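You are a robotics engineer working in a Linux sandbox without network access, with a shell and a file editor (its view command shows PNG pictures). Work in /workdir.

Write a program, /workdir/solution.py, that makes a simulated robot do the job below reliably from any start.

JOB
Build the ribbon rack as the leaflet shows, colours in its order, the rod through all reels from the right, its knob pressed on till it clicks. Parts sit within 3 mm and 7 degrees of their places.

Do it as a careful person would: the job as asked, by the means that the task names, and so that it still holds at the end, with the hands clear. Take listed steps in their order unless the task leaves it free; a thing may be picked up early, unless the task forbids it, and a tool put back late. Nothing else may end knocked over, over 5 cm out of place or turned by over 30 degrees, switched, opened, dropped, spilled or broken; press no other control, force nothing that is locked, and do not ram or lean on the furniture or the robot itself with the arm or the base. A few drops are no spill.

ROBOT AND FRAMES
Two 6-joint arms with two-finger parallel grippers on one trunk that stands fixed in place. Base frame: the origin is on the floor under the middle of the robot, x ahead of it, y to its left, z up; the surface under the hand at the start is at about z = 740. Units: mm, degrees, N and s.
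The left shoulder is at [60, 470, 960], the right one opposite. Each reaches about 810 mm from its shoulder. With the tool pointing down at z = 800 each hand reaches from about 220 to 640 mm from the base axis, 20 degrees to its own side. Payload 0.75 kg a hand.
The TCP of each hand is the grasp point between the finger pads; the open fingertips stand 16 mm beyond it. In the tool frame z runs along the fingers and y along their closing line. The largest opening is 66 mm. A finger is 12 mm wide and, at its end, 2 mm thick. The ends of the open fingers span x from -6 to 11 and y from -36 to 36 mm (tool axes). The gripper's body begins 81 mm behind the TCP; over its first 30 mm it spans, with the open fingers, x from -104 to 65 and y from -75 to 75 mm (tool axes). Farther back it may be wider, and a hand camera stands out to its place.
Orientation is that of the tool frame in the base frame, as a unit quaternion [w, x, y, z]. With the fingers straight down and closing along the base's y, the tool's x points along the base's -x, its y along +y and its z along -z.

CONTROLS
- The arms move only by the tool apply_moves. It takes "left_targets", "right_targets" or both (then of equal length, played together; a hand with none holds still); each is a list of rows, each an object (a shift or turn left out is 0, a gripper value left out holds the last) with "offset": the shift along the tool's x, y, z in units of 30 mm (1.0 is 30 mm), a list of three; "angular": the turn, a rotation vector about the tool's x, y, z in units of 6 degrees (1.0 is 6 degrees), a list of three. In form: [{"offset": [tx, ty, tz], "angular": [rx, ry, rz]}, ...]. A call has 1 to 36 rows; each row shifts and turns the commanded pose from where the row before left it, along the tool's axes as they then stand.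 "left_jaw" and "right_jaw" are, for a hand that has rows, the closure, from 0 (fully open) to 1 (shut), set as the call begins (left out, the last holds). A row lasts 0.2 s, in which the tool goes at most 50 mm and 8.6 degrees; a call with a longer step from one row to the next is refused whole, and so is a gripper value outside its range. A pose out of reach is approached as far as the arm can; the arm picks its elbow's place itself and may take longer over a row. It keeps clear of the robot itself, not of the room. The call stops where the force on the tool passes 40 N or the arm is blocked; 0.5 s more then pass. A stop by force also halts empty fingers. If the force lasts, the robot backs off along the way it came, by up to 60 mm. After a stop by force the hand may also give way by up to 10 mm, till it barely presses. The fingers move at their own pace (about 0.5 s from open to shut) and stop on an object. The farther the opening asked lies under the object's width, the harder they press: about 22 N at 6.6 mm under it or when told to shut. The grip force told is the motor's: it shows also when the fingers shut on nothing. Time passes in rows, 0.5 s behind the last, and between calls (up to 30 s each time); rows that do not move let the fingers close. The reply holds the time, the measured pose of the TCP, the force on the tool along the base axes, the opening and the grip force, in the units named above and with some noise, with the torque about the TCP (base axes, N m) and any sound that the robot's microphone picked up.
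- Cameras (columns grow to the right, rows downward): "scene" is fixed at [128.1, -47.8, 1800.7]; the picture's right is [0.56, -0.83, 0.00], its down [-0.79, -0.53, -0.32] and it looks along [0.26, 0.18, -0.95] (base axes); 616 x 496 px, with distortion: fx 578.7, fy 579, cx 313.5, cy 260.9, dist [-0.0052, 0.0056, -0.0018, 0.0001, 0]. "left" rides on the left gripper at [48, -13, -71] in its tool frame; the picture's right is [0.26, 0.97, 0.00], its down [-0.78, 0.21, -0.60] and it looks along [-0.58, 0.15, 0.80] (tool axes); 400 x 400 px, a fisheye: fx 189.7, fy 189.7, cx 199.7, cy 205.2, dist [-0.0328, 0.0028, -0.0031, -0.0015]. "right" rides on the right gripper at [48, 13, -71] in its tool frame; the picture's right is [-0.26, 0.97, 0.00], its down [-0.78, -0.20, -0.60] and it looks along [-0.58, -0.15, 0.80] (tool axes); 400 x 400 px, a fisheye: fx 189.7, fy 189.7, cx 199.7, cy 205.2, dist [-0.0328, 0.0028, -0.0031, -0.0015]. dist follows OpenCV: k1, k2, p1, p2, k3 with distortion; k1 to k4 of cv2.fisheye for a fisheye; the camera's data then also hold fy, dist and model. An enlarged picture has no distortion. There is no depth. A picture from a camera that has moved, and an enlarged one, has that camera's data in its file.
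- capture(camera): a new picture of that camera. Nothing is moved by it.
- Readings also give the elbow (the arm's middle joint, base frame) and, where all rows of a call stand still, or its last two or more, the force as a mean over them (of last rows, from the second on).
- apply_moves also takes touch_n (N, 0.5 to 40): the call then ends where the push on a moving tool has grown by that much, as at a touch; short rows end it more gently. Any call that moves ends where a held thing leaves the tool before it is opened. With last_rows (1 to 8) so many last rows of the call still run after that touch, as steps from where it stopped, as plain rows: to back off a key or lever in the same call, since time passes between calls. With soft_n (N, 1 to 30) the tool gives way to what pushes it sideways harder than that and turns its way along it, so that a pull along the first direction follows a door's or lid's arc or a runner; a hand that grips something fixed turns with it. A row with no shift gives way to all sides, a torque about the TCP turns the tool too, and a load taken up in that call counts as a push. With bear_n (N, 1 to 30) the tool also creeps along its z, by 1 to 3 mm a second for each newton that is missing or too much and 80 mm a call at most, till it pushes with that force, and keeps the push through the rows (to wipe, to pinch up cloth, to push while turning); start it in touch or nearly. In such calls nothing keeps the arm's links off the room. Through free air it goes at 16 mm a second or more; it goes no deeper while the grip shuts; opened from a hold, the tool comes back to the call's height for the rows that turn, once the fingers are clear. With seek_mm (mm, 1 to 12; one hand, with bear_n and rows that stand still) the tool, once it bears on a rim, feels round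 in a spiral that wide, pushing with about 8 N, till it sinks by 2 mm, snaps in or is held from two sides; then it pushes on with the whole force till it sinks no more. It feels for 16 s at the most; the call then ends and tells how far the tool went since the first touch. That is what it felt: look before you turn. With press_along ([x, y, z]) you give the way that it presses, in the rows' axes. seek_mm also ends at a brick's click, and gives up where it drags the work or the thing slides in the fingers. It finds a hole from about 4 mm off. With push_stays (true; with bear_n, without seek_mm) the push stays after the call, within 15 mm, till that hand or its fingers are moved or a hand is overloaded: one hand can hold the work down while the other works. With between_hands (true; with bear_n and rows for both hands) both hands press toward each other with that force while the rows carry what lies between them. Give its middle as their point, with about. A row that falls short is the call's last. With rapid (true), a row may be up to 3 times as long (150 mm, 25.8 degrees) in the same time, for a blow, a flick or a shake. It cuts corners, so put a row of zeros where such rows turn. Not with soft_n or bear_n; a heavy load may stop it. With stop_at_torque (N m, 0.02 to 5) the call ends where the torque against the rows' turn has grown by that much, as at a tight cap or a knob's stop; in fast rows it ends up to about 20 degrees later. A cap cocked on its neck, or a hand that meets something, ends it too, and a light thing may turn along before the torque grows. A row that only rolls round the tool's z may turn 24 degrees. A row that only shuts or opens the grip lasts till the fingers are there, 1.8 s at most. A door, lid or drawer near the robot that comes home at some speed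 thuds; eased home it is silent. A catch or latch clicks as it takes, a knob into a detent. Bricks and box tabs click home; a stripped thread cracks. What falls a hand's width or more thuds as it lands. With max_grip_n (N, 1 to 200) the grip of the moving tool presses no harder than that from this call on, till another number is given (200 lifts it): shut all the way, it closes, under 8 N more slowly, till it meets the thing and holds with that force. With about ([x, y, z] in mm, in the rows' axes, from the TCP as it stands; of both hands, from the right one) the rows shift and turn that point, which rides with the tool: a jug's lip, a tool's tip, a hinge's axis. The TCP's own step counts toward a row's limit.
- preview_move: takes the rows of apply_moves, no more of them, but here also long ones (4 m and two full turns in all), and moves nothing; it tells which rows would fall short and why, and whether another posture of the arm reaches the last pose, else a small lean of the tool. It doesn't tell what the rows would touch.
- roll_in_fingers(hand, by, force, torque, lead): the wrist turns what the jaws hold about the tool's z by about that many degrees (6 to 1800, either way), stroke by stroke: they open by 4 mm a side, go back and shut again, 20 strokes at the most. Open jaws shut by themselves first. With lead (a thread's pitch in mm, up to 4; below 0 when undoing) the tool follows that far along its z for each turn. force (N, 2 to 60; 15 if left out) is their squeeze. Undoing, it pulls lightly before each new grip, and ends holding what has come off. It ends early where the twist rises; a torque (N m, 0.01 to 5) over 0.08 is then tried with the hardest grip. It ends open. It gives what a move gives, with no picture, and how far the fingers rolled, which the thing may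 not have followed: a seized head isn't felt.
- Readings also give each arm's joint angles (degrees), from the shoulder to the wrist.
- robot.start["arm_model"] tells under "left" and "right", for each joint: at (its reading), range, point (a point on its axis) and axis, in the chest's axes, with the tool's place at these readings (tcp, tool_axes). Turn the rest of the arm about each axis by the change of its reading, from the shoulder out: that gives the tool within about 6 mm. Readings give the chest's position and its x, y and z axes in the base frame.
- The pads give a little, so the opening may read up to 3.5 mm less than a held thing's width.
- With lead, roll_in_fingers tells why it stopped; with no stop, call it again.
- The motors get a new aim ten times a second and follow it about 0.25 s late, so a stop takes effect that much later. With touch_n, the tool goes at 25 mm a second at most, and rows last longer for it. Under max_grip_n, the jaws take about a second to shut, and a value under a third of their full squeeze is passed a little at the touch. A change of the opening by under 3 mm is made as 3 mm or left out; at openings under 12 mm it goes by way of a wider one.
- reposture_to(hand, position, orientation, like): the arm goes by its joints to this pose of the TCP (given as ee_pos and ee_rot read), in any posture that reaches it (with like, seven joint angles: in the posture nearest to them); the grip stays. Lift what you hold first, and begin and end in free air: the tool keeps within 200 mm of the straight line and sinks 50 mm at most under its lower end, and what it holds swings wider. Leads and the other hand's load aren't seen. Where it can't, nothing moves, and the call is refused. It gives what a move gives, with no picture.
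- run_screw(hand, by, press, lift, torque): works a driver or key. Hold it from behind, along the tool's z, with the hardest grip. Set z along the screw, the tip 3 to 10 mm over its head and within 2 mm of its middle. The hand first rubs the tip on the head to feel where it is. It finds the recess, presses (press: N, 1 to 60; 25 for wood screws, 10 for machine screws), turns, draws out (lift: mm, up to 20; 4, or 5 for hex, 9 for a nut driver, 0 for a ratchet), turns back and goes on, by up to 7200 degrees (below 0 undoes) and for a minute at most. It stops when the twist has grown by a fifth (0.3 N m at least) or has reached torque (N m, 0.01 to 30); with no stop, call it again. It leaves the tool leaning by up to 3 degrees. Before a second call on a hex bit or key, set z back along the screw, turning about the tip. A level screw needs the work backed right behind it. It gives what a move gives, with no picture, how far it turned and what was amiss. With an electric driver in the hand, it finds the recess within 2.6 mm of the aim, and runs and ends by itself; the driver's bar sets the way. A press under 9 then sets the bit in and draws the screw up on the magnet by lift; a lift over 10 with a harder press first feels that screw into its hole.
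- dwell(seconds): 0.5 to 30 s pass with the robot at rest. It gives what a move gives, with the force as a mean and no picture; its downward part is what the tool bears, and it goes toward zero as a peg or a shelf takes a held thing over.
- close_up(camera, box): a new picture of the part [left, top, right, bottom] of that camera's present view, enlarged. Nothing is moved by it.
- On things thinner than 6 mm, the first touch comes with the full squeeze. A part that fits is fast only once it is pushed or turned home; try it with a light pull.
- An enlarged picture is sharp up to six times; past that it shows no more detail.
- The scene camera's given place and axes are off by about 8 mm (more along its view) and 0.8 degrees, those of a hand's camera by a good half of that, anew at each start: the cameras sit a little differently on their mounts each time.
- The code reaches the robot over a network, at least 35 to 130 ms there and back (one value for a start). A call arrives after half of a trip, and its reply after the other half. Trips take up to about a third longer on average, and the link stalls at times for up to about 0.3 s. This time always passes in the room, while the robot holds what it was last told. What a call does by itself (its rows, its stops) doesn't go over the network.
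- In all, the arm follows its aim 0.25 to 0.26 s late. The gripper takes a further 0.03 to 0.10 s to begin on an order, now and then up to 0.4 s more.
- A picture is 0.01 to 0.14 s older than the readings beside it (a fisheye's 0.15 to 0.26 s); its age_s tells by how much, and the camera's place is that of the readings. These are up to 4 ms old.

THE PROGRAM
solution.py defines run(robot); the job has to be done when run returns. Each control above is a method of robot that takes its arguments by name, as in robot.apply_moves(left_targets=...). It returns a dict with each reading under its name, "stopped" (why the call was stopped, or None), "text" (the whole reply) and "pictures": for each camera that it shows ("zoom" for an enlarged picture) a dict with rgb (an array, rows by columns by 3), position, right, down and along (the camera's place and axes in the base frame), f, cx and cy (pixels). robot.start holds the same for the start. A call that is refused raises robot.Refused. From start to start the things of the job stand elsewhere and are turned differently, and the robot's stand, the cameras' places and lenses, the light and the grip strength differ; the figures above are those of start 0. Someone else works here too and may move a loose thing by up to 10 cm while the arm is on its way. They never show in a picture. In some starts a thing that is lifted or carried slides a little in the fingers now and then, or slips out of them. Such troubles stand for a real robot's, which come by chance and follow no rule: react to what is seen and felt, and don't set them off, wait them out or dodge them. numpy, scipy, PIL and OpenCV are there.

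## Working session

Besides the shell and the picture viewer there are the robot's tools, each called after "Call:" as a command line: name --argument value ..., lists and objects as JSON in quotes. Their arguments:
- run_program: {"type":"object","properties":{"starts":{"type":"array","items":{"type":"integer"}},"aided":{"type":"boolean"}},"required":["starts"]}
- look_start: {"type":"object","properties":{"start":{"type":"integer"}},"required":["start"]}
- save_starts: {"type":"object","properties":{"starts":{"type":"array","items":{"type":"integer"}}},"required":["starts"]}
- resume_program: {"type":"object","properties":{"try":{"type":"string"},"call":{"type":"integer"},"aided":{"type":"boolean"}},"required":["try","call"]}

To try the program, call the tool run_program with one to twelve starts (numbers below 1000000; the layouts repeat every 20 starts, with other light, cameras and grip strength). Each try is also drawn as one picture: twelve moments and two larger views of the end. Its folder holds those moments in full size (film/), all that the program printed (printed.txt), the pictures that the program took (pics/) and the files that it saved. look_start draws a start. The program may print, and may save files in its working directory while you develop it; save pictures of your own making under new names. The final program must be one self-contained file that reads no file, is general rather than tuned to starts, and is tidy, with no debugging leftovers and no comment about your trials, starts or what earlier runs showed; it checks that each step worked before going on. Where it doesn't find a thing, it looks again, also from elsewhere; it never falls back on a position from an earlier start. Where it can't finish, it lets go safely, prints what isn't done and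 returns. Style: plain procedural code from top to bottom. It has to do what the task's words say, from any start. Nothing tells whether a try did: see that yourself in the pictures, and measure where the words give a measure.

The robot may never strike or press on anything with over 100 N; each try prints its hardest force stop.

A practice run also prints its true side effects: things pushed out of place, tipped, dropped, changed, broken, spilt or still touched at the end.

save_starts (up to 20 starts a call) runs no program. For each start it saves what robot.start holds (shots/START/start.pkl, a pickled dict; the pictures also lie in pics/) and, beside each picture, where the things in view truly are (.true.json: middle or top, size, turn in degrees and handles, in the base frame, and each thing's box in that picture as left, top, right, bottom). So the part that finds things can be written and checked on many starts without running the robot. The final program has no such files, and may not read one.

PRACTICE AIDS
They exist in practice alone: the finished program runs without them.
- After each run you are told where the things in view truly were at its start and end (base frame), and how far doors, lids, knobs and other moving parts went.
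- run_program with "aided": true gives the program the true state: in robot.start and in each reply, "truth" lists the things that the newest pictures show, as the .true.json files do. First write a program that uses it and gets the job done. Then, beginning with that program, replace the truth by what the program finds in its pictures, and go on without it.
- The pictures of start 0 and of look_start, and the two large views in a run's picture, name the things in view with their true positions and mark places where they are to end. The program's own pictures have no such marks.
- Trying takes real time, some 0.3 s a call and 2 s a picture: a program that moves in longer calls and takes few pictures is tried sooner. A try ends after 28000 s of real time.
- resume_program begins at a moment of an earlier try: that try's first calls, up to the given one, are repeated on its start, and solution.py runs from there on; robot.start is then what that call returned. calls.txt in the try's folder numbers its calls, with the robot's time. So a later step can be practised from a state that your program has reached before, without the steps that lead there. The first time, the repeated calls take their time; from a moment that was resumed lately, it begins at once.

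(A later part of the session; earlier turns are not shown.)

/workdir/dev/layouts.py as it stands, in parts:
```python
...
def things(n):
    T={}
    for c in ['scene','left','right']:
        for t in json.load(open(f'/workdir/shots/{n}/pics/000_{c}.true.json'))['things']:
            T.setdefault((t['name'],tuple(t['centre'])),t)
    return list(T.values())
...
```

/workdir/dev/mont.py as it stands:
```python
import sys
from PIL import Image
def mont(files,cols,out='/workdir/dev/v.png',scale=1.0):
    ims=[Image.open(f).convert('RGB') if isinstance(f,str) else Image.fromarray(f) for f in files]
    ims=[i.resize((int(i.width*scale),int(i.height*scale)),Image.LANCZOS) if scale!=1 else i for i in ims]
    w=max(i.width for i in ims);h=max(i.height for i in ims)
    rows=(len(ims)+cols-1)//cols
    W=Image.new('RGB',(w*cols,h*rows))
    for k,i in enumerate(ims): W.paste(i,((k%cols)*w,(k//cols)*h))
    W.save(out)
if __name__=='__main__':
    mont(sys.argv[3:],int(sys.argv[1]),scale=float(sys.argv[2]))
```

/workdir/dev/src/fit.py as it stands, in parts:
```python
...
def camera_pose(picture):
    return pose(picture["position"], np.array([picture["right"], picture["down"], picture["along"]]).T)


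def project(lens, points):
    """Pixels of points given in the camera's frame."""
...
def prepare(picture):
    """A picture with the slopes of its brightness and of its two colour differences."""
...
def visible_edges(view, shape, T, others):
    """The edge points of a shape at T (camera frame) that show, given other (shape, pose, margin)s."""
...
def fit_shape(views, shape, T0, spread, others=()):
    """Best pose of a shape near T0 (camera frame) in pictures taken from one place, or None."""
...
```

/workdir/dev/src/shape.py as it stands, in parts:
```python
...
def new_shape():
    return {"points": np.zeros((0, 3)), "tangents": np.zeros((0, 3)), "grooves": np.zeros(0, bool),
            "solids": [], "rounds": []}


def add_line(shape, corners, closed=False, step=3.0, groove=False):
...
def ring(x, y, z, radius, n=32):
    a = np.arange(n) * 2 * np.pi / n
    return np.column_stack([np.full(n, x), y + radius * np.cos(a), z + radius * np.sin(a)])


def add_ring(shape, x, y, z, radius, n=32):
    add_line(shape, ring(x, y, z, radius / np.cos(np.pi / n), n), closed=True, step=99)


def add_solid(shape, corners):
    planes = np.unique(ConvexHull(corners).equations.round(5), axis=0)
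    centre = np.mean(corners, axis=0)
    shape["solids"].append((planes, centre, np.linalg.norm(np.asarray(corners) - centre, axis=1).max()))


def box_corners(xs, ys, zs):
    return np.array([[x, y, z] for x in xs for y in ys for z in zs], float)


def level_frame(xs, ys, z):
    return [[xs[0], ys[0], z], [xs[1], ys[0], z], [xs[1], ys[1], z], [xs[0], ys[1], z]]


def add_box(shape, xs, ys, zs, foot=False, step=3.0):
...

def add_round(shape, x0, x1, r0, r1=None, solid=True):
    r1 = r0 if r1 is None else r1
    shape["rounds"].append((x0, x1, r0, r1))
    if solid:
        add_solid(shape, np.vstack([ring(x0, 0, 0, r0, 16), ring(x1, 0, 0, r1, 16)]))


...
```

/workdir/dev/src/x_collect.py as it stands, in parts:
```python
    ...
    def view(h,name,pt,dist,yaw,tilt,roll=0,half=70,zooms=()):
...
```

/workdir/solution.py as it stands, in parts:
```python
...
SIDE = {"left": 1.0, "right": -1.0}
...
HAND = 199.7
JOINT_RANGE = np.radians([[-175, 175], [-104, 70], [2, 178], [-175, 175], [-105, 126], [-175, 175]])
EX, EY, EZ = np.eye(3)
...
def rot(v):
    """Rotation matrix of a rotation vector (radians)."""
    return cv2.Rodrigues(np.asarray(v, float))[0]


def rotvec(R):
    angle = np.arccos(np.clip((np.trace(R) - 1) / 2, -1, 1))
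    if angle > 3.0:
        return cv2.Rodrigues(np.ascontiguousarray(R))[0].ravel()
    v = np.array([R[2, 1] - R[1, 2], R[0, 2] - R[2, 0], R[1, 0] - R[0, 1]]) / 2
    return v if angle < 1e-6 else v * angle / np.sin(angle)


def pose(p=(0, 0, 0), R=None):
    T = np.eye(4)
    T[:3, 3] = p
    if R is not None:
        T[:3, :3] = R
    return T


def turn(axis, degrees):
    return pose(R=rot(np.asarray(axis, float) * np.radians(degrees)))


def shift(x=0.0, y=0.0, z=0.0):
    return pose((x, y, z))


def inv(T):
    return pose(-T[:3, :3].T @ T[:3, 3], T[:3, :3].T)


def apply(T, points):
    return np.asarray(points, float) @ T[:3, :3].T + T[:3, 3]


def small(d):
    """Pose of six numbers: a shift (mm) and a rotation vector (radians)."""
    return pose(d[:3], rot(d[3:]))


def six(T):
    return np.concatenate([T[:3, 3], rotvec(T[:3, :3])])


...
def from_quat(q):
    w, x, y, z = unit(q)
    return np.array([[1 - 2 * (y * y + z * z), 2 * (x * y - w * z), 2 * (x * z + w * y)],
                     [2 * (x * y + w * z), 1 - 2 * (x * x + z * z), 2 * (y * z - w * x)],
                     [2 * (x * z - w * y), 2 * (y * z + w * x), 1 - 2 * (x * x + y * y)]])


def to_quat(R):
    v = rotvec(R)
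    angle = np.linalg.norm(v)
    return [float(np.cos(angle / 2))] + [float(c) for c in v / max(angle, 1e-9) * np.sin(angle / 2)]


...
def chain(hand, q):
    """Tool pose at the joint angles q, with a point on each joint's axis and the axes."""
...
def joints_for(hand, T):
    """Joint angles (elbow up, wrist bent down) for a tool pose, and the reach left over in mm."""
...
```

View /workdir/dev/v.png

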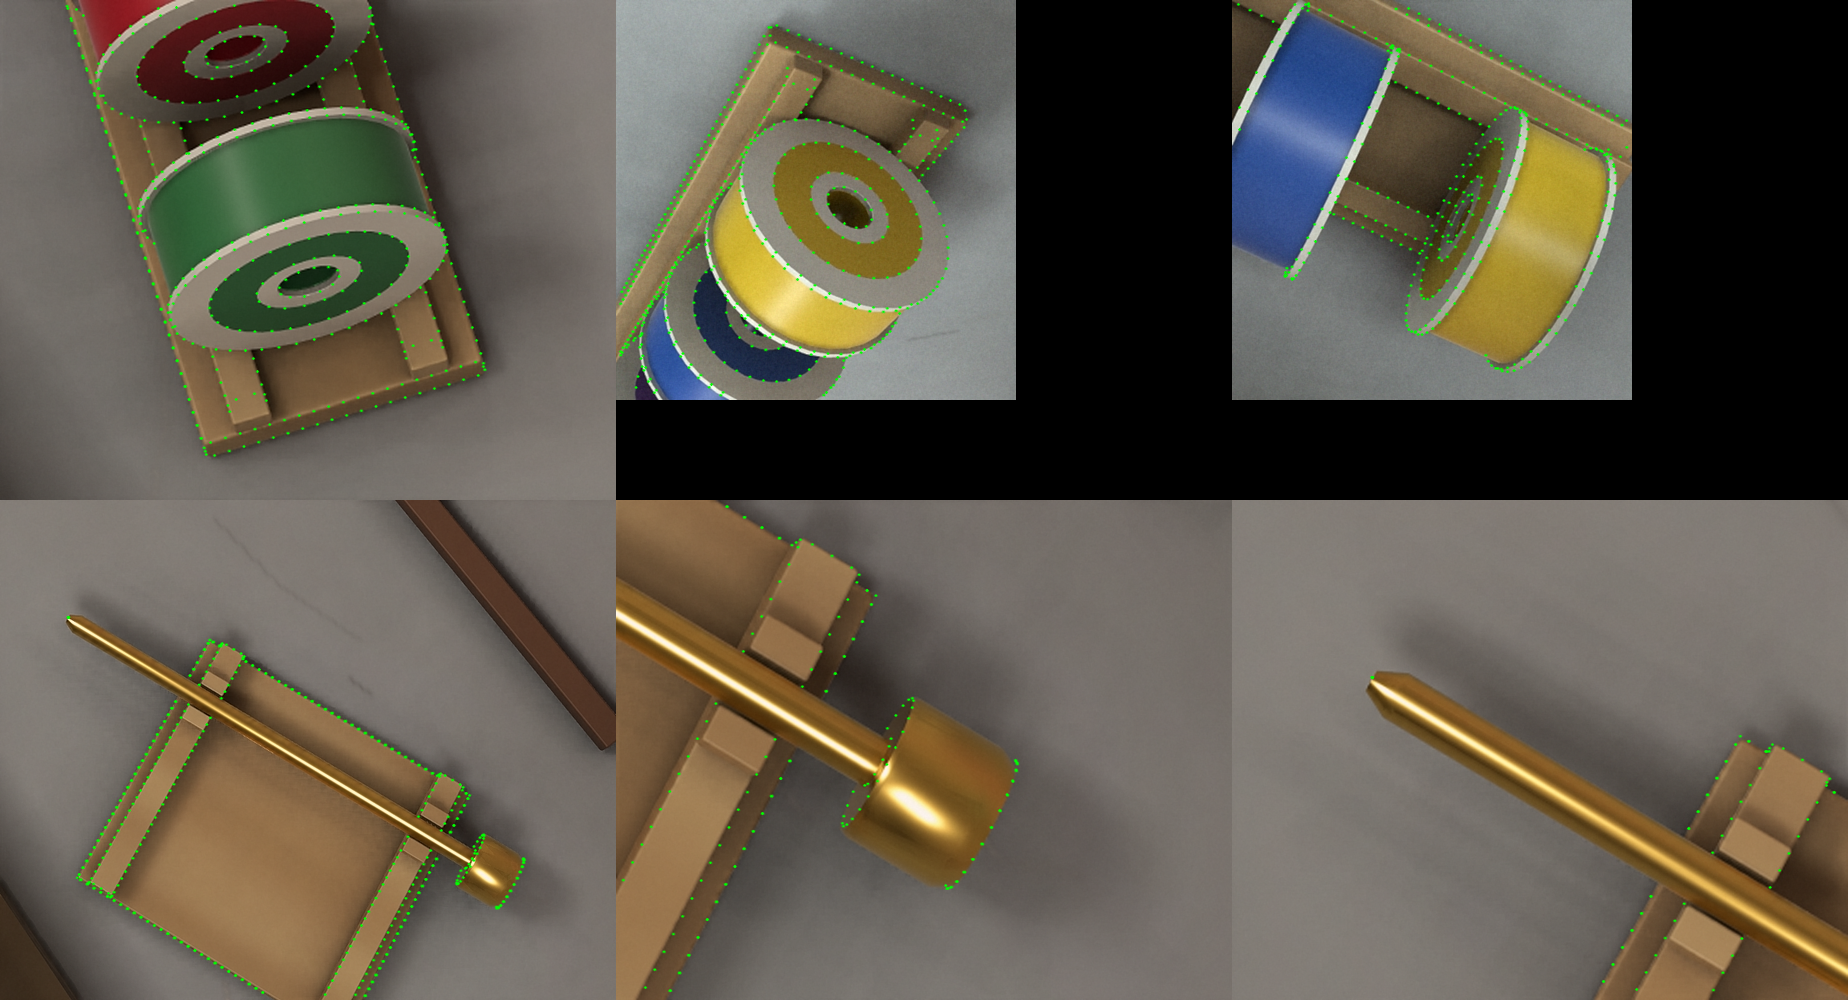

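```bash
cd /workdir
cat > dev/src/parts.py <<'EOF'


# The rack's frame: origin under the middle of the base, x to the right, y to the back, z up.
# Every part has the same axes as it has in the finished rack.

TABLE = 740.0
BASE_TOP = 18.0
SLOT_FLOOR = 6.0
END_X = (-80.0, 80.0)
DIVIDER_X = (-46.5, -15.5, 15.5, 46.5)
BAY_X = {"red": -62.0, "yellow": -31.0, "green": 0.0, "blue": 31.0, "purple": 62.0}
ROD_Y = 10.0
HOLE_Z = 44.5
REEL_Z = 48.8
NOTCH_Y = -32.0
NOTCH_Z = 64.0
ROD_LENGTH = 184.0
PINCH = np.array([3.2, 0.0, 11.0])


def base_shape():
    shape = new_shape()
    slots = sorted([(x, 4.87, -46.8, 46.8) for x in END_X] + [(x, 2.3, -20.9, 40.9) for x in DIVIDER_X])
    add_solid(shape, box_corners((-99.6, 99.6), (-57.6, 57.6), (0, SLOT_FLOOR)))
    add_line(shape, level_frame((-100, 100), (-58, 58), BASE_TOP - 1), True)
    add_line(shape, level_frame((-99.6, 99.6), (-57.6, 57.6), 0), True)
    walls = [-100] + [x + k * half for x, half, _, _ in slots for k in (-1, 1)] + [100]
    for xs in zip(walls[::2], walls[1::2]):
        add_solid(shape, box_corners(xs, (-58, 58), (0, BASE_TOP - 1)))
    for x, half, front, back in slots:
        add_line(shape, level_frame((x - half, x + half), (front, back), BASE_TOP - 1), True)
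        for ys in ((-58, front), (back, 58)):
            add_solid(shape, box_corners((x - half - 1, x + half + 1), ys, (0, BASE_TOP - 1)))
            for side in (x - half - 0.6, x + half + 0.6):
                add_line(shape, [[side, ys[0] + 1, BASE_TOP], [side, ys[1] - 1, BASE_TOP]], groove=True)
    for x in BAY_X.values():
        for y in (ROD_Y - 18, ROD_Y + 18):
            add_box(shape, (x - 12.2, x + 12.2), (y - 3, y + 3), (BASE_TOP - 1, 23.5))
    return shape


def plate_shape(half, profile, pieces, hole_y):
    shape = new_shape()
    for x in (-half, half):
        add_line(shape, [(x, y, z) for y, z in profile], True, 2.0)
        add_ring(shape, x, hole_y, HOLE_Z, 4.85, 12)
    for piece in pieces:
        add_solid(shape, [(x, y, z) for x in (-half, half) for y, z in piece])
    for y, z in profile:
        if z == 0 or len(pieces) > 1:
            add_line(shape, [(-half, y, z), (half, y, z)], step=1.3)
    return shape


def end_shape():
    back = [(46, 0), (46, 62), (41, 72), (32, 76), (-23.5, 76), (-25.5, 74)]
    notch = [(-25.5, NOTCH_Z), (-38.5, NOTCH_Z)]
    horn = [(-38.5, 74), (-40.5, 76), (-46, 76), (-46, 0)]
    pieces = [back + [(-25.5, 0)], notch + [(-46, 0), (46, 0)], horn + [(-38.5, 0)]]
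    return plate_shape(4.5, back + notch + horn, pieces, ROD_Y)


def divider_shape():
    profile = [(-30, 0), (30, 0)] + [(30 * np.cos(a), 49.4 + 23.7 * np.sin(a)) for a in np.linspace(0, np.pi, 17)]
    return plate_shape(2.0, profile, [profile], 0.0)


def reel_shape():
    shape = new_shape()
    add_round(shape, -10.3, 10.3, 27.5)
    for k in (-1, 1):
        add_round(shape, 10.3 * k, 12 * k, 29)
        for x, radius, n in ((12, 29, 64), (10.3, 29, 64), (12, 20.9, 40), (12, 11, 24), (12, 6.35, 12)):
            add_ring(shape, k * x, 0, 0, radius, n)
    return shape


def rod_shape():
    """The origin is where the shaft meets the head; the tip points along -x."""
    shape = new_shape()
    add_round(shape, 6 - ROD_LENGTH, 0, 4)
    add_round(shape, -ROD_LENGTH, 6 - ROD_LENGTH, 1.6, 4)
    add_round(shape, 0.3, 17.6, 12)
    for x, radius, n in ((-ROD_LENGTH, 1.6, 8), (0.3, 11.7, 32), (17.6, 11.7, 32)):
        add_ring(shape, x, 0, 0, radius, n)
    return shape


def knob_shape():
    """The hole opens along +x."""
    shape = new_shape()
    add_round(shape, -8.8, 9.5, 12)
    add_round(shape, -10, -8.8, 10.8, 12)
    for x, radius in ((-10, 10.8), (-8.8, 12), (9.5, 12)):
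        add_ring(shape, x, 0, 0, radius, 40)
    return shape


def bar_shape():
    shape = new_shape()
    add_box(shape, (-94.8, 94.8), (-5.8, 5.8), (-5.8, 5.8), foot=True, step=2.0)
    return shape


def stand_shape():
    shape = new_shape()
    add_box(shape, (-120, 120), (-40, 40), (0, 6), foot=True)
    for xs in ((-120, -105), (-95, -62.8), (-57.2, -22.8), (-17.2, 17.2), (22.8, 57.2), (62.8, 95), (105, 120)):
        add_box(shape, xs, (-40, 40), (6, 18.5))
    return shape


def cradle_shape():
    shape = new_shape()
    add_box(shape, (-135, 135), (-30, 30), (0, 5.5), foot=True)
    for ys in ((-23, -15), (15, 23)):
        add_box(shape, (-130, 130), ys, (5.5, 12.8))
    return shape


def rest_shape():
    shape = new_shape()
    add_box(shape, (-60, 60), (-55, 55), (0, 4), foot=True)
    for xs in ((-55, -45), (45, 55)):
        add_box(shape, xs, (-55, 55), (4, 15.7))
    return shape


def finger_shape(width):
    """Both fingers in the tool's frame, at an opening."""
    shape = new_shape()
    for k in (-1, 1):
        near, far, outer, near_root, far_root, outer_root = np.array([
            [8.45, 0.2, 16.1], [-1.95, 0.2, 16.1], [8.45, 1.1, 16.1],
            [18.75, 6.1, -40], [-21.6, 5.5, -40], [18.75, 28.2, -40]]) * [1, k, 1] + [0, k * width / 2, 0]
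        for edge in ((near, far), (near, near_root), (far, far_root), (outer, outer_root)):
            add_line(shape, edge, step=2.0)
        add_solid(shape, [near, far, outer, near_root, far_root, outer_root,
                          far + outer - near, far_root + outer_root - near_root])
        add_solid(shape, box_corners((-30, 26), k * (width / 2 + np.array([6.5, 33])), (-80, -41)))
    return shape


SHAPES = {"base": base_shape(), "end": end_shape(), "divider": divider_shape(), "reel": reel_shape(),
          "rod": rod_shape(), "knob": knob_shape(), "bar": bar_shape(), "stand": stand_shape(),
          "cradle": cradle_shape(), "rest": rest_shape()}


def shape_of(name):
    return SHAPES[name.split()[0]]
EOF
python3 - <<'EOF'
s=open('/workdir/dev/src/shape.py').read()
s=s.replace('''"solids": [], "rounds": []}''','''"solids": [], "corners": np.zeros((0, 3)), "rounds": []}''')
s=s.replace('''    centre = np.mean(corners, axis=0)
''','''    centre = np.mean(corners, axis=0)
    shape["corners"] = np.vstack([shape["corners"], corners])
''')
s=s.replace('''def add_round(shape, x0, x1, r0, r1=None, solid=True):''','''def add_round(shape, x0, x1, r0, r1=None):''').replace('''    if solid:
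        add_solid(shape, np.vstack([ring(x0''','''    add_solid(shape, np.vstack([ring(x0''')
open('/workdir/dev/src/shape.py','w').write(s)
EOF
cat > dev/src/belief.py <<'EOF'


# ---------------------------------------------------------------- what is known, and how well
# One Kalman filter holds the poses of the things, of the cameras on their mounts, and the errors of
# the joints' readings. Each entry has six numbers and hangs on a parent (None: the room).

def spread_of(mm, degrees):
    return np.diag(np.concatenate([np.ones(3) * mm, np.ones(3) * np.radians(degrees)]) ** 2)


def seen_from(T):
    """Turns six numbers of a small move in an outer frame into those in the frame T."""
    R, p = T[:3, :3], T[:3, 3]
    return np.block([[R.T, R.T @ np.cross(p, np.eye(3))], [np.zeros((3, 3)), R.T]])


def upright_spread(T, across, up, tip, spin):
    """Spread of a pose T, given across and along the room's vertical (mm and degrees)."""
    A = seen_from(pose(R=T[:3, :3]))
    return A @ spread_of([across, across, up], [tip, tip, spin]) @ A.T


def believe(w, name, value, spread, parent=None):
    if name not in w["rows"]:
        w["rows"][name] = np.arange(6) + len(w["cov"])
        w["cov"] = np.pad(w["cov"], (0, 6))
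    rows = w["rows"][name]
    w["cov"][rows, :] = w["cov"][:, rows] = 0
    w["value"][name], w["parent"][name] = value, parent
    loosen(w, name, spread)


def loosen(w, name, spread):
    w["cov"][np.ix_(w["rows"][name], w["rows"][name])] += spread


def nudged(value, change):
    return value + change if value.ndim == 1 else value @ small(change)


def where(w, name):
    """The pose in the room of a thing, a camera or a hand's tool."""
    if name is None:
        return np.eye(4)
    if name in SIDE:
        return chain(name, w["joints"][name] + w["value"][name + " joints"])[0] @ w["value"][name]
    return where(w, w["parent"][name]) @ w["value"][name]


def between(w, a, b):
    return inv(where(w, a)) @ where(w, b)


def lineage(w, name):
    if name is None:
        return []
    return [name, name + " joints"] if name in SIDE else [name] + lineage(w, w["parent"][name])


def sensitivity(w, a, b):
    """How the pose of b, seen from a, changes with the filter's numbers."""
    back = between(w, b, a)
    J = np.zeros((6, len(w["cov"])))
    for name in set(lineage(w, a)) ^ set(lineage(w, b)):
        value = w["value"][name]
        for row, step in zip(w["rows"][name], np.eye(6) * 1e-4):
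            w["value"][name] = nudged(value, step)
            J[:, row] = six(back @ between(w, a, b)) / 1e-4
        w["value"][name] = value
    return J


def doubt(w, a, b):
    J = sensitivity(w, a, b)
    return J @ w["cov"] @ J.T


def absorb(w, J, spread, fit):
    """Takes a fitted pose into the filter."""
    gain = w["cov"] @ J.T @ np.linalg.inv(spread)
    change = gain @ fit["change"]
    w["cov"] -= gain @ (spread - np.linalg.inv(np.linalg.inv(spread) + fit["info"])) @ gain.T
    w["cov"] = (w["cov"] + w["cov"].T) / 2
    for name, rows in w["rows"].items():
        w["value"][name] = nudged(w["value"][name], change[rows])


def hang(w, name, parent, value, spread):
    believe(w, name, value, spread, parent)
    if name not in w["things"]:
        w["things"].append(name)


ARM_SLACK = spread_of(0.8, 0.25)
FIT_ERROR = spread_of(0.15, 0.1)


def take_reply(w, reply):
    """Notes the readings. The arm's remaining error is forgotten as the arm moves on."""
    w["reply"] = reply
    for hand in SIDE:
        T = pose(reply[hand + "_ee_pos"], from_quat(reply[hand + "_ee_rot"]))
        moved = six(inv(w["read"].get(hand, T)) @ T)
        w["read"][hand], w["joints"][hand] = T, joints_for(hand, T)[0]
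        kept = np.exp(-np.linalg.norm(moved[:3]) / 200 - np.linalg.norm(moved[3:]) / 0.8)
        rows = w["rows"][hand]
        w["cov"][rows, :] *= kept
        w["cov"][:, rows] *= kept
        w["value"][hand] = small(kept * six(w["value"][hand]))
        loosen(w, hand, (1 - kept ** 2) * ARM_SLACK)


def new_world(robot):
    start = robot.start
    w = {"robot": robot, "rows": {}, "value": {}, "parent": {}, "cov": np.zeros((0, 0)), "things": [],
         "read": {}, "joints": {}, "aim": {}, "lens": start["pictures"], "done": []}
    believe(w, "scene camera", camera_pose(start["pictures"]["scene"]), spread_of([4, 4, 8], 0.5))
    for hand in SIDE:
        believe(w, hand, np.eye(4), ARM_SLACK)
        believe(w, hand + " joints", np.zeros(6), np.diag(np.radians([0.6, 0.6, 0.7, 2.2, 2.2, 2.0]) ** 2))
    take_reply(w, start)
    for hand in SIDE:
        mount = inv(w["read"][hand]) @ camera_pose(start["pictures"][hand])
        believe(w, hand + " camera", mount, spread_of([3, 3, 5], 0.3), hand)
    return w


# ---------------------------------------------------------------- looking

def opening(w, hand):
    return w["reply"][hand + "_grip_width"]


def corners_of(w, name):
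    return apply(where(w, name), shape_of(name)["corners"])


def snap(w, camera, points, margin=0.06):
    """An enlarged picture that covers the points, as far as the camera sees them."""
    lens = w["lens"][camera]
    seen = apply(inv(where(w, camera + " camera")), points)
    slopes = np.clip(seen[:, :2] / np.maximum(seen[:, 2:], 10), -1.1, 1.1)
    height, width = lens["rgb"].shape[:2]
    half = (slopes.max(axis=0) - slopes.min(axis=0)) / 2 + margin
    half = max(half[0] / width, half[1] / height, 0.09 / lens["f"]) * np.array([width, height])
    middle = (slopes.max(axis=0) + slopes.min(axis=0)) / 2
    window = np.clip(middle + half * np.array([[-1, -1], [1, -1], [1, 1], [-1, 1]]), -1.15, 1.15)
    a, b, c, d = project(lens, np.column_stack([window, np.ones(4)]))
    left, top = np.clip([max(a[0], d[0]), max(a[1], b[1])], 0, [width - 30, height - 30])
    right, bottom = np.clip([min(b[0], c[0]), min(c[1], d[1])], [left + 24, top + 24], [width, height])
    reply = w["robot"].close_up(camera=camera, box=[int(left), int(top), int(right), int(bottom)])
    return prepare(reply["pictures"]["zoom"])


def screens(w, camera, but):
    """All that may stand between a camera and a thing."""
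    back = inv(where(w, camera + " camera"))
    found = [(shape_of(name), back @ where(w, name), 0.4) for name in w["things"] if name != but]
    return found + [(finger_shape(opening(w, hand)), back @ where(w, hand), 0.8) for hand in SIDE if hand != but]


def match(w, camera, views, name, extra=0.0):
    """Fits a thing, or a hand's fingers, to pictures just taken; extra widens the search."""
    J = sensitivity(w, camera + " camera", name)
    spread = J @ w["cov"] @ J.T + FIT_ERROR + extra
    shape = finger_shape(opening(w, name)) if name in SIDE else shape_of(name)
    fit = fit_shape(views, shape, between(w, camera + " camera", name), spread, screens(w, camera, name))
    return fit and dict(fit, J=J, spread=spread)


def observe(w, camera, views, name, least=0.35):
    """Updates the filter from what pictures just taken show of a thing. Tells whether it was there."""
    fit = match(w, camera, views, name)
    if fit is None or fit["match"] < least:
        return False
    absorb(w, fit["J"], fit["spread"], fit)
    return True
EOF
cat > dev/src/move.py <<'EOF'


# ---------------------------------------------------------------- moving
# The joints sag under their load and stick until the command leads them by their friction, so
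# each command carries that lead.

class Trouble(Exception):
    """A step did not go as planned."""


def lead_of(hand, q):
    """The lead (radians) that each joint needs against its load, and against its friction."""
    T, points, axes = chain(hand, q)
    weights = [(2, (points[1] + points[2]) / 2, 7.8), (4, (points[2] + points[3]) / 2, 7.8),
               (6, points[3] + 80 * T[:3, 2], 6.9)]
    load = np.array([sum(np.cross(at - points[j], -EZ * newtons) @ axes[j] for last, at, newtons in weights if j < last)
                     for j in range(6)]) / 1000
    sag = -load * [0, 0.162, 0.14, 0.8, 0.45, 0]
    friction = np.array([0.06, 0.1, 0.1, 0.16, 0.16, 0.16]) + np.abs(load) * [0, 0.095, 0.11, 0, 0, 0]
    return np.radians(sag), np.radians(friction)


def reading_for(w, hand, T):
    """The joint readings at which the tool truly has the pose T."""
    return joints_for(hand, T @ inv(w["value"][hand]))[0] - w["value"][hand + " joints"]


def room_at(w, hand, T):
    """How many mm of reach are left at a tool pose; below 0 where it is out of reach."""
    q, left = joints_for(hand, T)
    inside = np.degrees(np.minimum(q - JOINT_RANGE[:, 0], JOINT_RANGE[:, 1] - q)) - 6
    return min(left, 3 * inside[[0, 1, 3, 4, 5]].min(), 3 * (np.degrees(q[4]) - 15), 3 * (165 - np.degrees(q[2])))


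def rows_through(w, hand, aims):
    rows = []
    for T in aims:
        d = six(inv(w["aim"][hand]) @ T)
        n = int(max(np.linalg.norm(d[:3]) / 48, np.degrees(np.linalg.norm(d[3:])) / 8.3)) + 1
        start = w["aim"][hand]
        for k in range(1, n + 1):
            step = six(inv(w["aim"][hand]) @ start @ small(d * k / n))
            rows.append({"offset": (step[:3] / 30).tolist(), "angular": (np.degrees(step[3:]) / 6).tolist()})
            w["aim"][hand] = w["aim"][hand] @ small(step)
    return rows


def anchor(w, hand, T):
    """Commands a pose outright, so that the commanded pose is known again."""
    q = joints_for(hand, T)[0]
    like = np.insert(np.degrees(q) * [-SIDE[hand], 1, 1, -SIDE[hand], 1, -SIDE[hand]], 2, 0)
    take_reply(w, w["robot"].reposture_to(hand=hand, position=T[:3, 3].tolist(), orientation=to_quat(T[:3, :3]),
                                          like=like.tolist()))
    w["aim"][hand] = T


def command(w, joints, **options):
    """Plays lists of commanded joint angles, one list for each hand that moves."""
    rows = {hand: rows_through(w, hand, [chain(hand, q)[0] for q in qs]) for hand, qs in joints.items()}
    count = max(len(r) for r in rows.values())
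    for first in range(0, count, 36):
        targets = {hand + "_targets": (r + [{"offset": [0, 0, 0]}] * count)[first:min(first + 36, count)]
                   for hand, r in rows.items()}
        take_reply(w, w["robot"].apply_moves(**targets, **options))
        if w["reply"]["stopped"]:
            why = w["reply"]["stopped"]
            for hand in joints:
                anchor(w, hand, chain(hand, w["joints"][hand] + lead_of(hand, w["joints"][hand])[0])[0])
            raise Trouble(why)


def commanded(w, hand):
    return joints_for(hand, w["aim"][hand])[0]


def led(w, hand, path):
    """Commands that take the joints along a path of readings."""
    last, result = w["joints"][hand], []
    sag, friction = lead_of(hand, last)
    strain = np.clip((commanded(w, hand) - last - sag) / friction, -1, 1)
    for q in path:
        sag, friction = lead_of(hand, q)
        strain = np.clip(strain + (q - last) / np.radians(0.06), -1, 1)
        result.append(q + sag + strain * friction)
        last = q
    return result


def line(w, hand, goals, speed):
    """Joint readings, one a row, that take the tool in straight lines through the goals."""
    here, path = where(w, hand), []
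    for goal in goals:
        qa, qb = joints_for(hand, here)[0], joints_for(hand, goal)[0]
        swing = max(np.abs(qb - qa)[3:].max(), np.linalg.norm(rotvec(here[:3, :3].T @ goal[:3, :3])))
        n = int(max(np.linalg.norm(goal[:3, 3] - here[:3, 3]) / (0.2 * speed), np.degrees(swing) / 7.5)) + 1
        for s in np.arange(1, n + 1) / n:
            T = pose(here[:3, 3] + s * (goal[:3, 3] - here[:3, 3]),
                     here[:3, :3] @ rot(s * rotvec(here[:3, :3].T @ goal[:3, :3])))
            if swing > 0.3:
                T[:3, :3] = chain(hand, qa + s * (qb - qa))[0][:3, :3]
                T[:2, 3] += HAND * (T[:2, 2] - here[:2, 2] - s * (goal[:2, 2] - here[:2, 2]))
            path.append(reading_for(w, hand, T))
        here = goal
    return path


def jaw_option(hand, width):
    return {} if width is None else {hand + "_jaw": float(np.clip(1 - width / 66, 0, 1))}


def move(w, hand, goals, speed=150.0, width=None):
    if min(room_at(w, hand, T) for T in goals) < 0:
        raise Trouble("a place is out of the %s hand's reach" % hand)
    path = line(w, hand, goals, speed)
    command(w, {hand: led(w, hand, path + path[-1:])}, **jaw_option(hand, width))


def set_jaw(w, hand, width):
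    command(w, {hand: [commanded(w, hand)] * 3}, **jaw_option(hand, width))


def miss(w, hand, goal, point):
    """How far a point of the tool is from where it is at the goal (mm), and the turn left (radians)."""
    here = where(w, hand)
    return apply(goal, point) - apply(here, point), rotvec(goal[:3, :3] @ here[:3, :3].T)


def settle(w, hand, goal, point=PINCH, across=0.6, up=1.5, degrees=0.8, tries=12):
    """Works a point of the tool onto its goal in small steps. The wrist, which moves in jumps, is
    left alone while the tool's turn is good enough."""
    extra = np.zeros(6)
    for _ in range(tries):
        off, twist = miss(w, hand, goal, point)
        turned = np.degrees(np.linalg.norm(twist)) > degrees
        if np.hypot(off[0], off[1]) < across and abs(off[2]) < up and not turned:
            return True
        q = w["joints"][hand]
        T, points, axes = chain(hand, q)
        levers = np.cross(axes, apply(T, point) - points)
        if turned:
            step = reading_for(w, hand, goal) - q
            wanted = np.abs(step) > np.radians([0.04, 0.1, 0.1, 0.25, 0.25, 0.25])
        else:
            weights = np.array([1 / across, 1 / across, 1 / up])
            step, wanted = np.zeros(6), np.zeros(6, bool)
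            for group in ([0], [2], [1], [0, 2], [0, 1], [1, 2], [0, 1, 2]):
                A = levers[group].T * weights[:, None]
                amounts = np.linalg.solve(A.T @ A + 2e3 * np.eye(len(group)), A.T @ (off * weights))
                if np.linalg.norm(off * weights - A @ amounts) < 0.6 or len(group) == 3:
                    step[group], wanted[group] = amounts, True
                    break
        sag, friction = lead_of(hand, q)
        aim = commanded(w, hand)
        way = np.sign(step)
        strain = np.maximum(way * (aim - q - sag), 0.75 * friction)
        command(w, {hand: [np.where(wanted, q + sag + way * strain + 0.8 * step, aim)]})
    return False
EOF
cat > dev/src/debug.py <<'EOF'


# ======== DEV ONLY
import pickle, time as _time
from PIL import Image as _Image
np.set_printoptions(precision=2,suppress=True,linewidth=200)
_LOG=open('log.txt','w'); _N=[0]; _CALLS=[]; _SHOT={}
def dbg(*a):
    print('[%d]'%_N[0],*a,file=_LOG,flush=True)
class _Wrap:
    def __init__(s,r): s._r=r; s.start=r.start; s.Refused=r.Refused
    def __getattr__(s,n):
        def f(**k):
            try: r=getattr(s._r,n)(**k)
            except s.Refused as e:
                dbg('REFUSED',n,e); _CALLS.append((n,k,str(e))); raise
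            _N[0]+=1
            _CALLS.append((n,k,{a:({c:{x:y for x,y in p.items() if x!='rgb'} for c,p in b.items()} if a=='pictures' else b) for a,b in r.items()}))
            if r.get('stopped'): dbg('STOPPED',r['stopped'])
            extra=[l for l in r['text'].split('\n') if not l.startswith(('time','left','right','chest','stopped')) and 'of its own' not in l and l!='taken']
            if extra: dbg('TEXT',extra)
            return r
        return f
def _draw(w,camera,view,name,fit):
    key=id(view)
    if key not in _SHOT:
        _SHOT.clear() if len(_SHOT)>6 else None
        _SHOT[key]=(view,'ov_%04d_%s_%d.jpg'%(_N[0],camera[0],len(_SHOT)),cv2.resize(view['rgb'],None,fx=1.5,fy=1.5,interpolation=cv2.INTER_CUBIC),[])
    _,fn,im,names=_SHOT[key]
    shape=finger_shape(opening(w,name)) if name in SIDE else shape_of(name)
    col=[(0,255,0),(0,255,255),(255,255,0),(255,0,255)][len(names)%4]; names.append(name)
    pts=visible_edges(view,shape,fit['pose'],screens(w,camera,name))[0]
    for u in project(view,apply(fit['pose'],pts)) if len(pts) else []:
        cv2.circle(im,(int(((u[0]+.5)*1.5-.5)*16),int(((u[1]+.5)*1.5-.5)*16)),11,col,-1,cv2.LINE_AA,4)
    cv2.putText(im,'%d %s %.2f'%(_N[0],name,fit['match']),(4,14*len(names)),0,.45,col,1,cv2.LINE_AA)
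    _Image.fromarray(im).save(fn,quality=88)
_match=match
def match(w,camera,views,name,*a,**k):
    t=_time.time()
    fit=_match(w,camera,views,name,*a,**k)
    if fit is None: dbg('  match',camera,name,None)
    else:
        dbg('  match',camera,name,'n',fit['count'],'m %.2f odd %.1f'%(fit['match'],fit['odd']),'chg',fit['change']*[1,1,1,57.3,57.3,57.3],'sd',np.sqrt(np.diag(np.linalg.inv(np.linalg.inv(fit['spread'])+fit['info'])))*[1,1,1,57.3,57.3,57.3],'%.1fs'%(_time.time()-t))
        for v in views: _draw(w,camera,v,name,fit)
    return fit
_settle=settle
def settle(w,hand,goal,point=PINCH,*a,**k):
    n=_N[0]; o0=miss(w,hand,goal,point)
    ok=_settle(w,hand,goal,point,*a,**k); o=miss(w,hand,goal,point)
    dbg('  settle',hand,ok,_N[0]-n,'from',o0[0],np.degrees(o0[1]),'to',o[0],np.degrees(o[1]))
    return ok
_move=move
def move(w,hand,goals,*a,**k):
    _move(w,hand,goals,*a,**k); o=miss(w,hand,goals[-1],PINCH)
    dbg('  move',hand,'at',where(w,hand)[:3,3].round(1),'miss',o[0],np.degrees(o[1]),'F',w['reply'][hand+'_force'],'w',opening(w,hand))
_run=run
def run(robot):
    r=_Wrap(robot)
    try: _run(r)
    finally: pickle.dump(dict(start=robot.start,calls=_CALLS),open('calls.pkl','wb'))
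EOF
cat > dev/src/x4.py <<'EOF'


def tool_turn(yaw, tilt):
    return turn(EZ, yaw) @ turn(EY, 180 - tilt)


def grip_pose(T, point, yaw, tilt):
    return T @ shift(*point) @ tool_turn(yaw, tilt) @ shift(*-PINCH)


def raised(T, mm):
    return shift(z=mm) @ T


def init_truth(w):
    tr={}
    for t in w['robot'].start['truth']: tr.setdefault(t['name'],[]).append(t)
    def put(name,T): hang(w,name,None,T,upright_spread(T,2,.2,.1,1))
    t=tr['ribbon rack base'][0]; put('base',shift(*t['centre'][:2],TABLE)@turn(EZ,t['yaw']))
    ends=sorted(tr['rack end'],key=lambda t:-t['centre'][1])
    S=shift(*np.mean([t['centre'][:2] for t in ends],0),TABLE)@turn(EZ,ends[0]['yaw']); put('stand',S)
    for n,x in zip(['end 0','divider 0','divider 1','divider 2','divider 3','end 1'],range(-100,101,40)):
        hang(w,n,'stand',shift(x,0,6),spread_of([.3,.7,.1],[.1,.4,.3]))
    for c in BAY_X:
        t=tr[c+' satin reel'][0]; T=shift(*t['centre'])@turn(EZ,t['yaw']+180); put('reel '+c,T)
    t=tr['rod knob'][0]; put('knob',shift(*t['centre'])@turn(EY,90))
    t=tr['reel rod'][0]; put('rod',shift(*t['centre'])@turn(EZ,t['yaw']-90)@shift(83))
    t=tr['guide bar'][0]; put('bar',shift(*t['centre'])@turn(EZ,t['yaw']))


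def show_cal(w,h):
    dbg('cal',h,np.degrees(w['value'][h+' joints']),w['value'][h+' camera'][:3,3],'slack',six(w['value'][h])*[1,1,1,57.3,57.3,57.3])


def run(robot):
    w=new_world(robot); init_truth(w); h='left'
    anchor(w,'right',shift(250,-450,1000)@tool_turn(0,0))
    anchor(w,h,shift(330,350,960)@tool_turn(0,0))
    v=snap(w,h,apply(where(w,h),box_corners((0,10),(-36,36),(-15,16))))
    observe(w,h,[v],h); show_cal(w,h)
    for yaw,tilt,dz in ((0,20,100),(-50,10,80),(-80,20,60)):
        move(w,h,[grip_pose(pose(where(w,'base')[:3,3]),(-40,40,24+dz),yaw,tilt)])
        v=snap(w,h,corners_of(w,'base'),.1); observe(w,h,[v],'base'); show_cal(w,h)
    for name,x,y,half in (('end 0',-80,0,4.5),('divider 0',-46.5,10,2),('divider 1',-15.5,10,2)):
        gz=66 if half>3 else 62
        G=lambda:grip_pose(where(w,name),(0,0,gz),90,20)
        move(w,h,[shift(z=930-where(w,h)[2,3])@where(w,h),raised(G(),110),raised(G(),45)],width=2*half+16)
        v=snap(w,h,corners_of(w,name),.25); observe(w,h,[v],'stand'); observe(w,h,[v],name); show_cal(w,h)
        move(w,h,[G()],60); settle(w,h,G(),across=1.0)
        v=snap(w,h,corners_of(w,name),.15); observe(w,h,[v],'stand'); observe(w,h,[v],name); observe(w,h,[v],h)
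        set_jaw(w,h,0); dbg('grip',opening(w,h),w['reply'][h+'_grip_force'])
        hang(w,name,h,between(w,h,name),spread_of([1,1,1],[2,2,1]))
        move(w,h,[raised(where(w,h),25)],40); move(w,h,[raised(where(w,h),70)],100)
        v=snap(w,h,corners_of(w,name),.1); observe(w,h,[v],name); dbg('inhand',six(inv(inv(grip_pose(np.eye(4),(0,0,gz),90,20)))@w['value'][name])*[1,1,1,57.3,57.3,57.3])
        A=lambda z:where(w,'base')@shift(x,y,z)@inv(w['value'][name])
        move(w,h,[A(100),A(40)])
        for z in (27,26):
            loosen(w,name,spread_of(.3,.5))
            v=snap(w,h,apply(where(w,'base'),box_corners((x-40,x+40),(-58,40),(0,60))),.05); observe(w,h,[v],'base'); observe(w,h,[v],name); show_cal(w,h)
            if z==27: move(w,h,[A(z)],30)
            settle(w,h,A(z),w['value'][name][:3,3])
            dbg('in base',six(between(w,'base',name))*[1,1,1,57.3,57.3,57.3])
        for z in (21,15,10,5,3):
            move(w,h,[A(z)],25); dbg('in base',six(between(w,'base',name))*[1,1,1,57.3,57.3,57.3])
            if between(w,'base',name)[2,3]>z+5: break
        loosen(w,name,spread_of(1,1))
        v=snap(w,h,apply(where(w,'base'),box_corners((x-40,x+40),(-58,40),(0,60))),.05); observe(w,h,[v],'base'); observe(w,h,[v],name)
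        dbg('in base',six(between(w,'base',name))*[1,1,1,57.3,57.3,57.3])
        set_jaw(w,h,2*half+12); hang(w,name,'base',shift(x,y,6),spread_of([.3,.5,2],[.5,1,.3]))
        move(w,h,[raised(where(w,h),40)],60)
        v=snap(w,h,corners_of(w,'base'),.05); observe(w,h,[v],'base'); observe(w,h,[v],name); dbg('left at',six(between(w,'base',name))*[1,1,1,57.3,57.3,57.3])
EOF
cat > dev/build.sh <<'EOF'
#!/bin/bash
cd /workdir/dev/src; F=""; for n in "$@"; do F="$F $n.py"; done
cat $F > /workdir/solution.py; python3 -m py_compile /workdir/solution.py; rm -rf /workdir/__pycache__
EOF
chmod +x dev/build.sh; dev/build.sh geo shape parts fit belief move x4 debug
python3 - <<'EOF'
import sys; sys.path.insert(0,'/workdir/dev')
from u import *
g=load('parts','belief','move','x4')
import layouts
for n in range(20):
    t=[t for t in layouts.things(n) if t['name']=='ribbon rack base'][0]
    B=shift(*t['centre'][:2],740)@turn(EZ,t['yaw'])
    print(n,t['yaw'],[round(g['room_at'](0,'left',g['grip_pose'](B,(x,0,z),90,20))) for x,z in((-80,160),(-80,70),(-15,70))],end=' | ')
EOF
```

```text
0 164.0 [-35, -31, 30] | 1 168.0 [17, 25, 60] | 2 71.0 [-96, -84, -45] | 3 -12.0 [-23, -31, -58] | 4 -107.0 [35, 41, 11] | 5 100.0 [-138, -127, -71] | 6 70.0 [-176, -165, -129] | 7 11.0 [-115, -103, -125] | 8 -77.0 [57, 56, 6] | 9 121.0 [-119, -107, -43] | 10 -134.0 [41, 45, 47] | 11 -86.0 [-146, -135, -196] | 12 -68.0 [44, 47, -30] | 13 1.0 [50, 44, 58] | 14 -138.0 [9, 18, -1] | 15 -72.0 [76, 67, 26] | 16 -111.0 [3, 11, -31] | 17 -95.0 [59, 57, 27] | 18 -62.0 [-13, -21, -62] | 19 -102.0 [32, 38, -13] | 
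```

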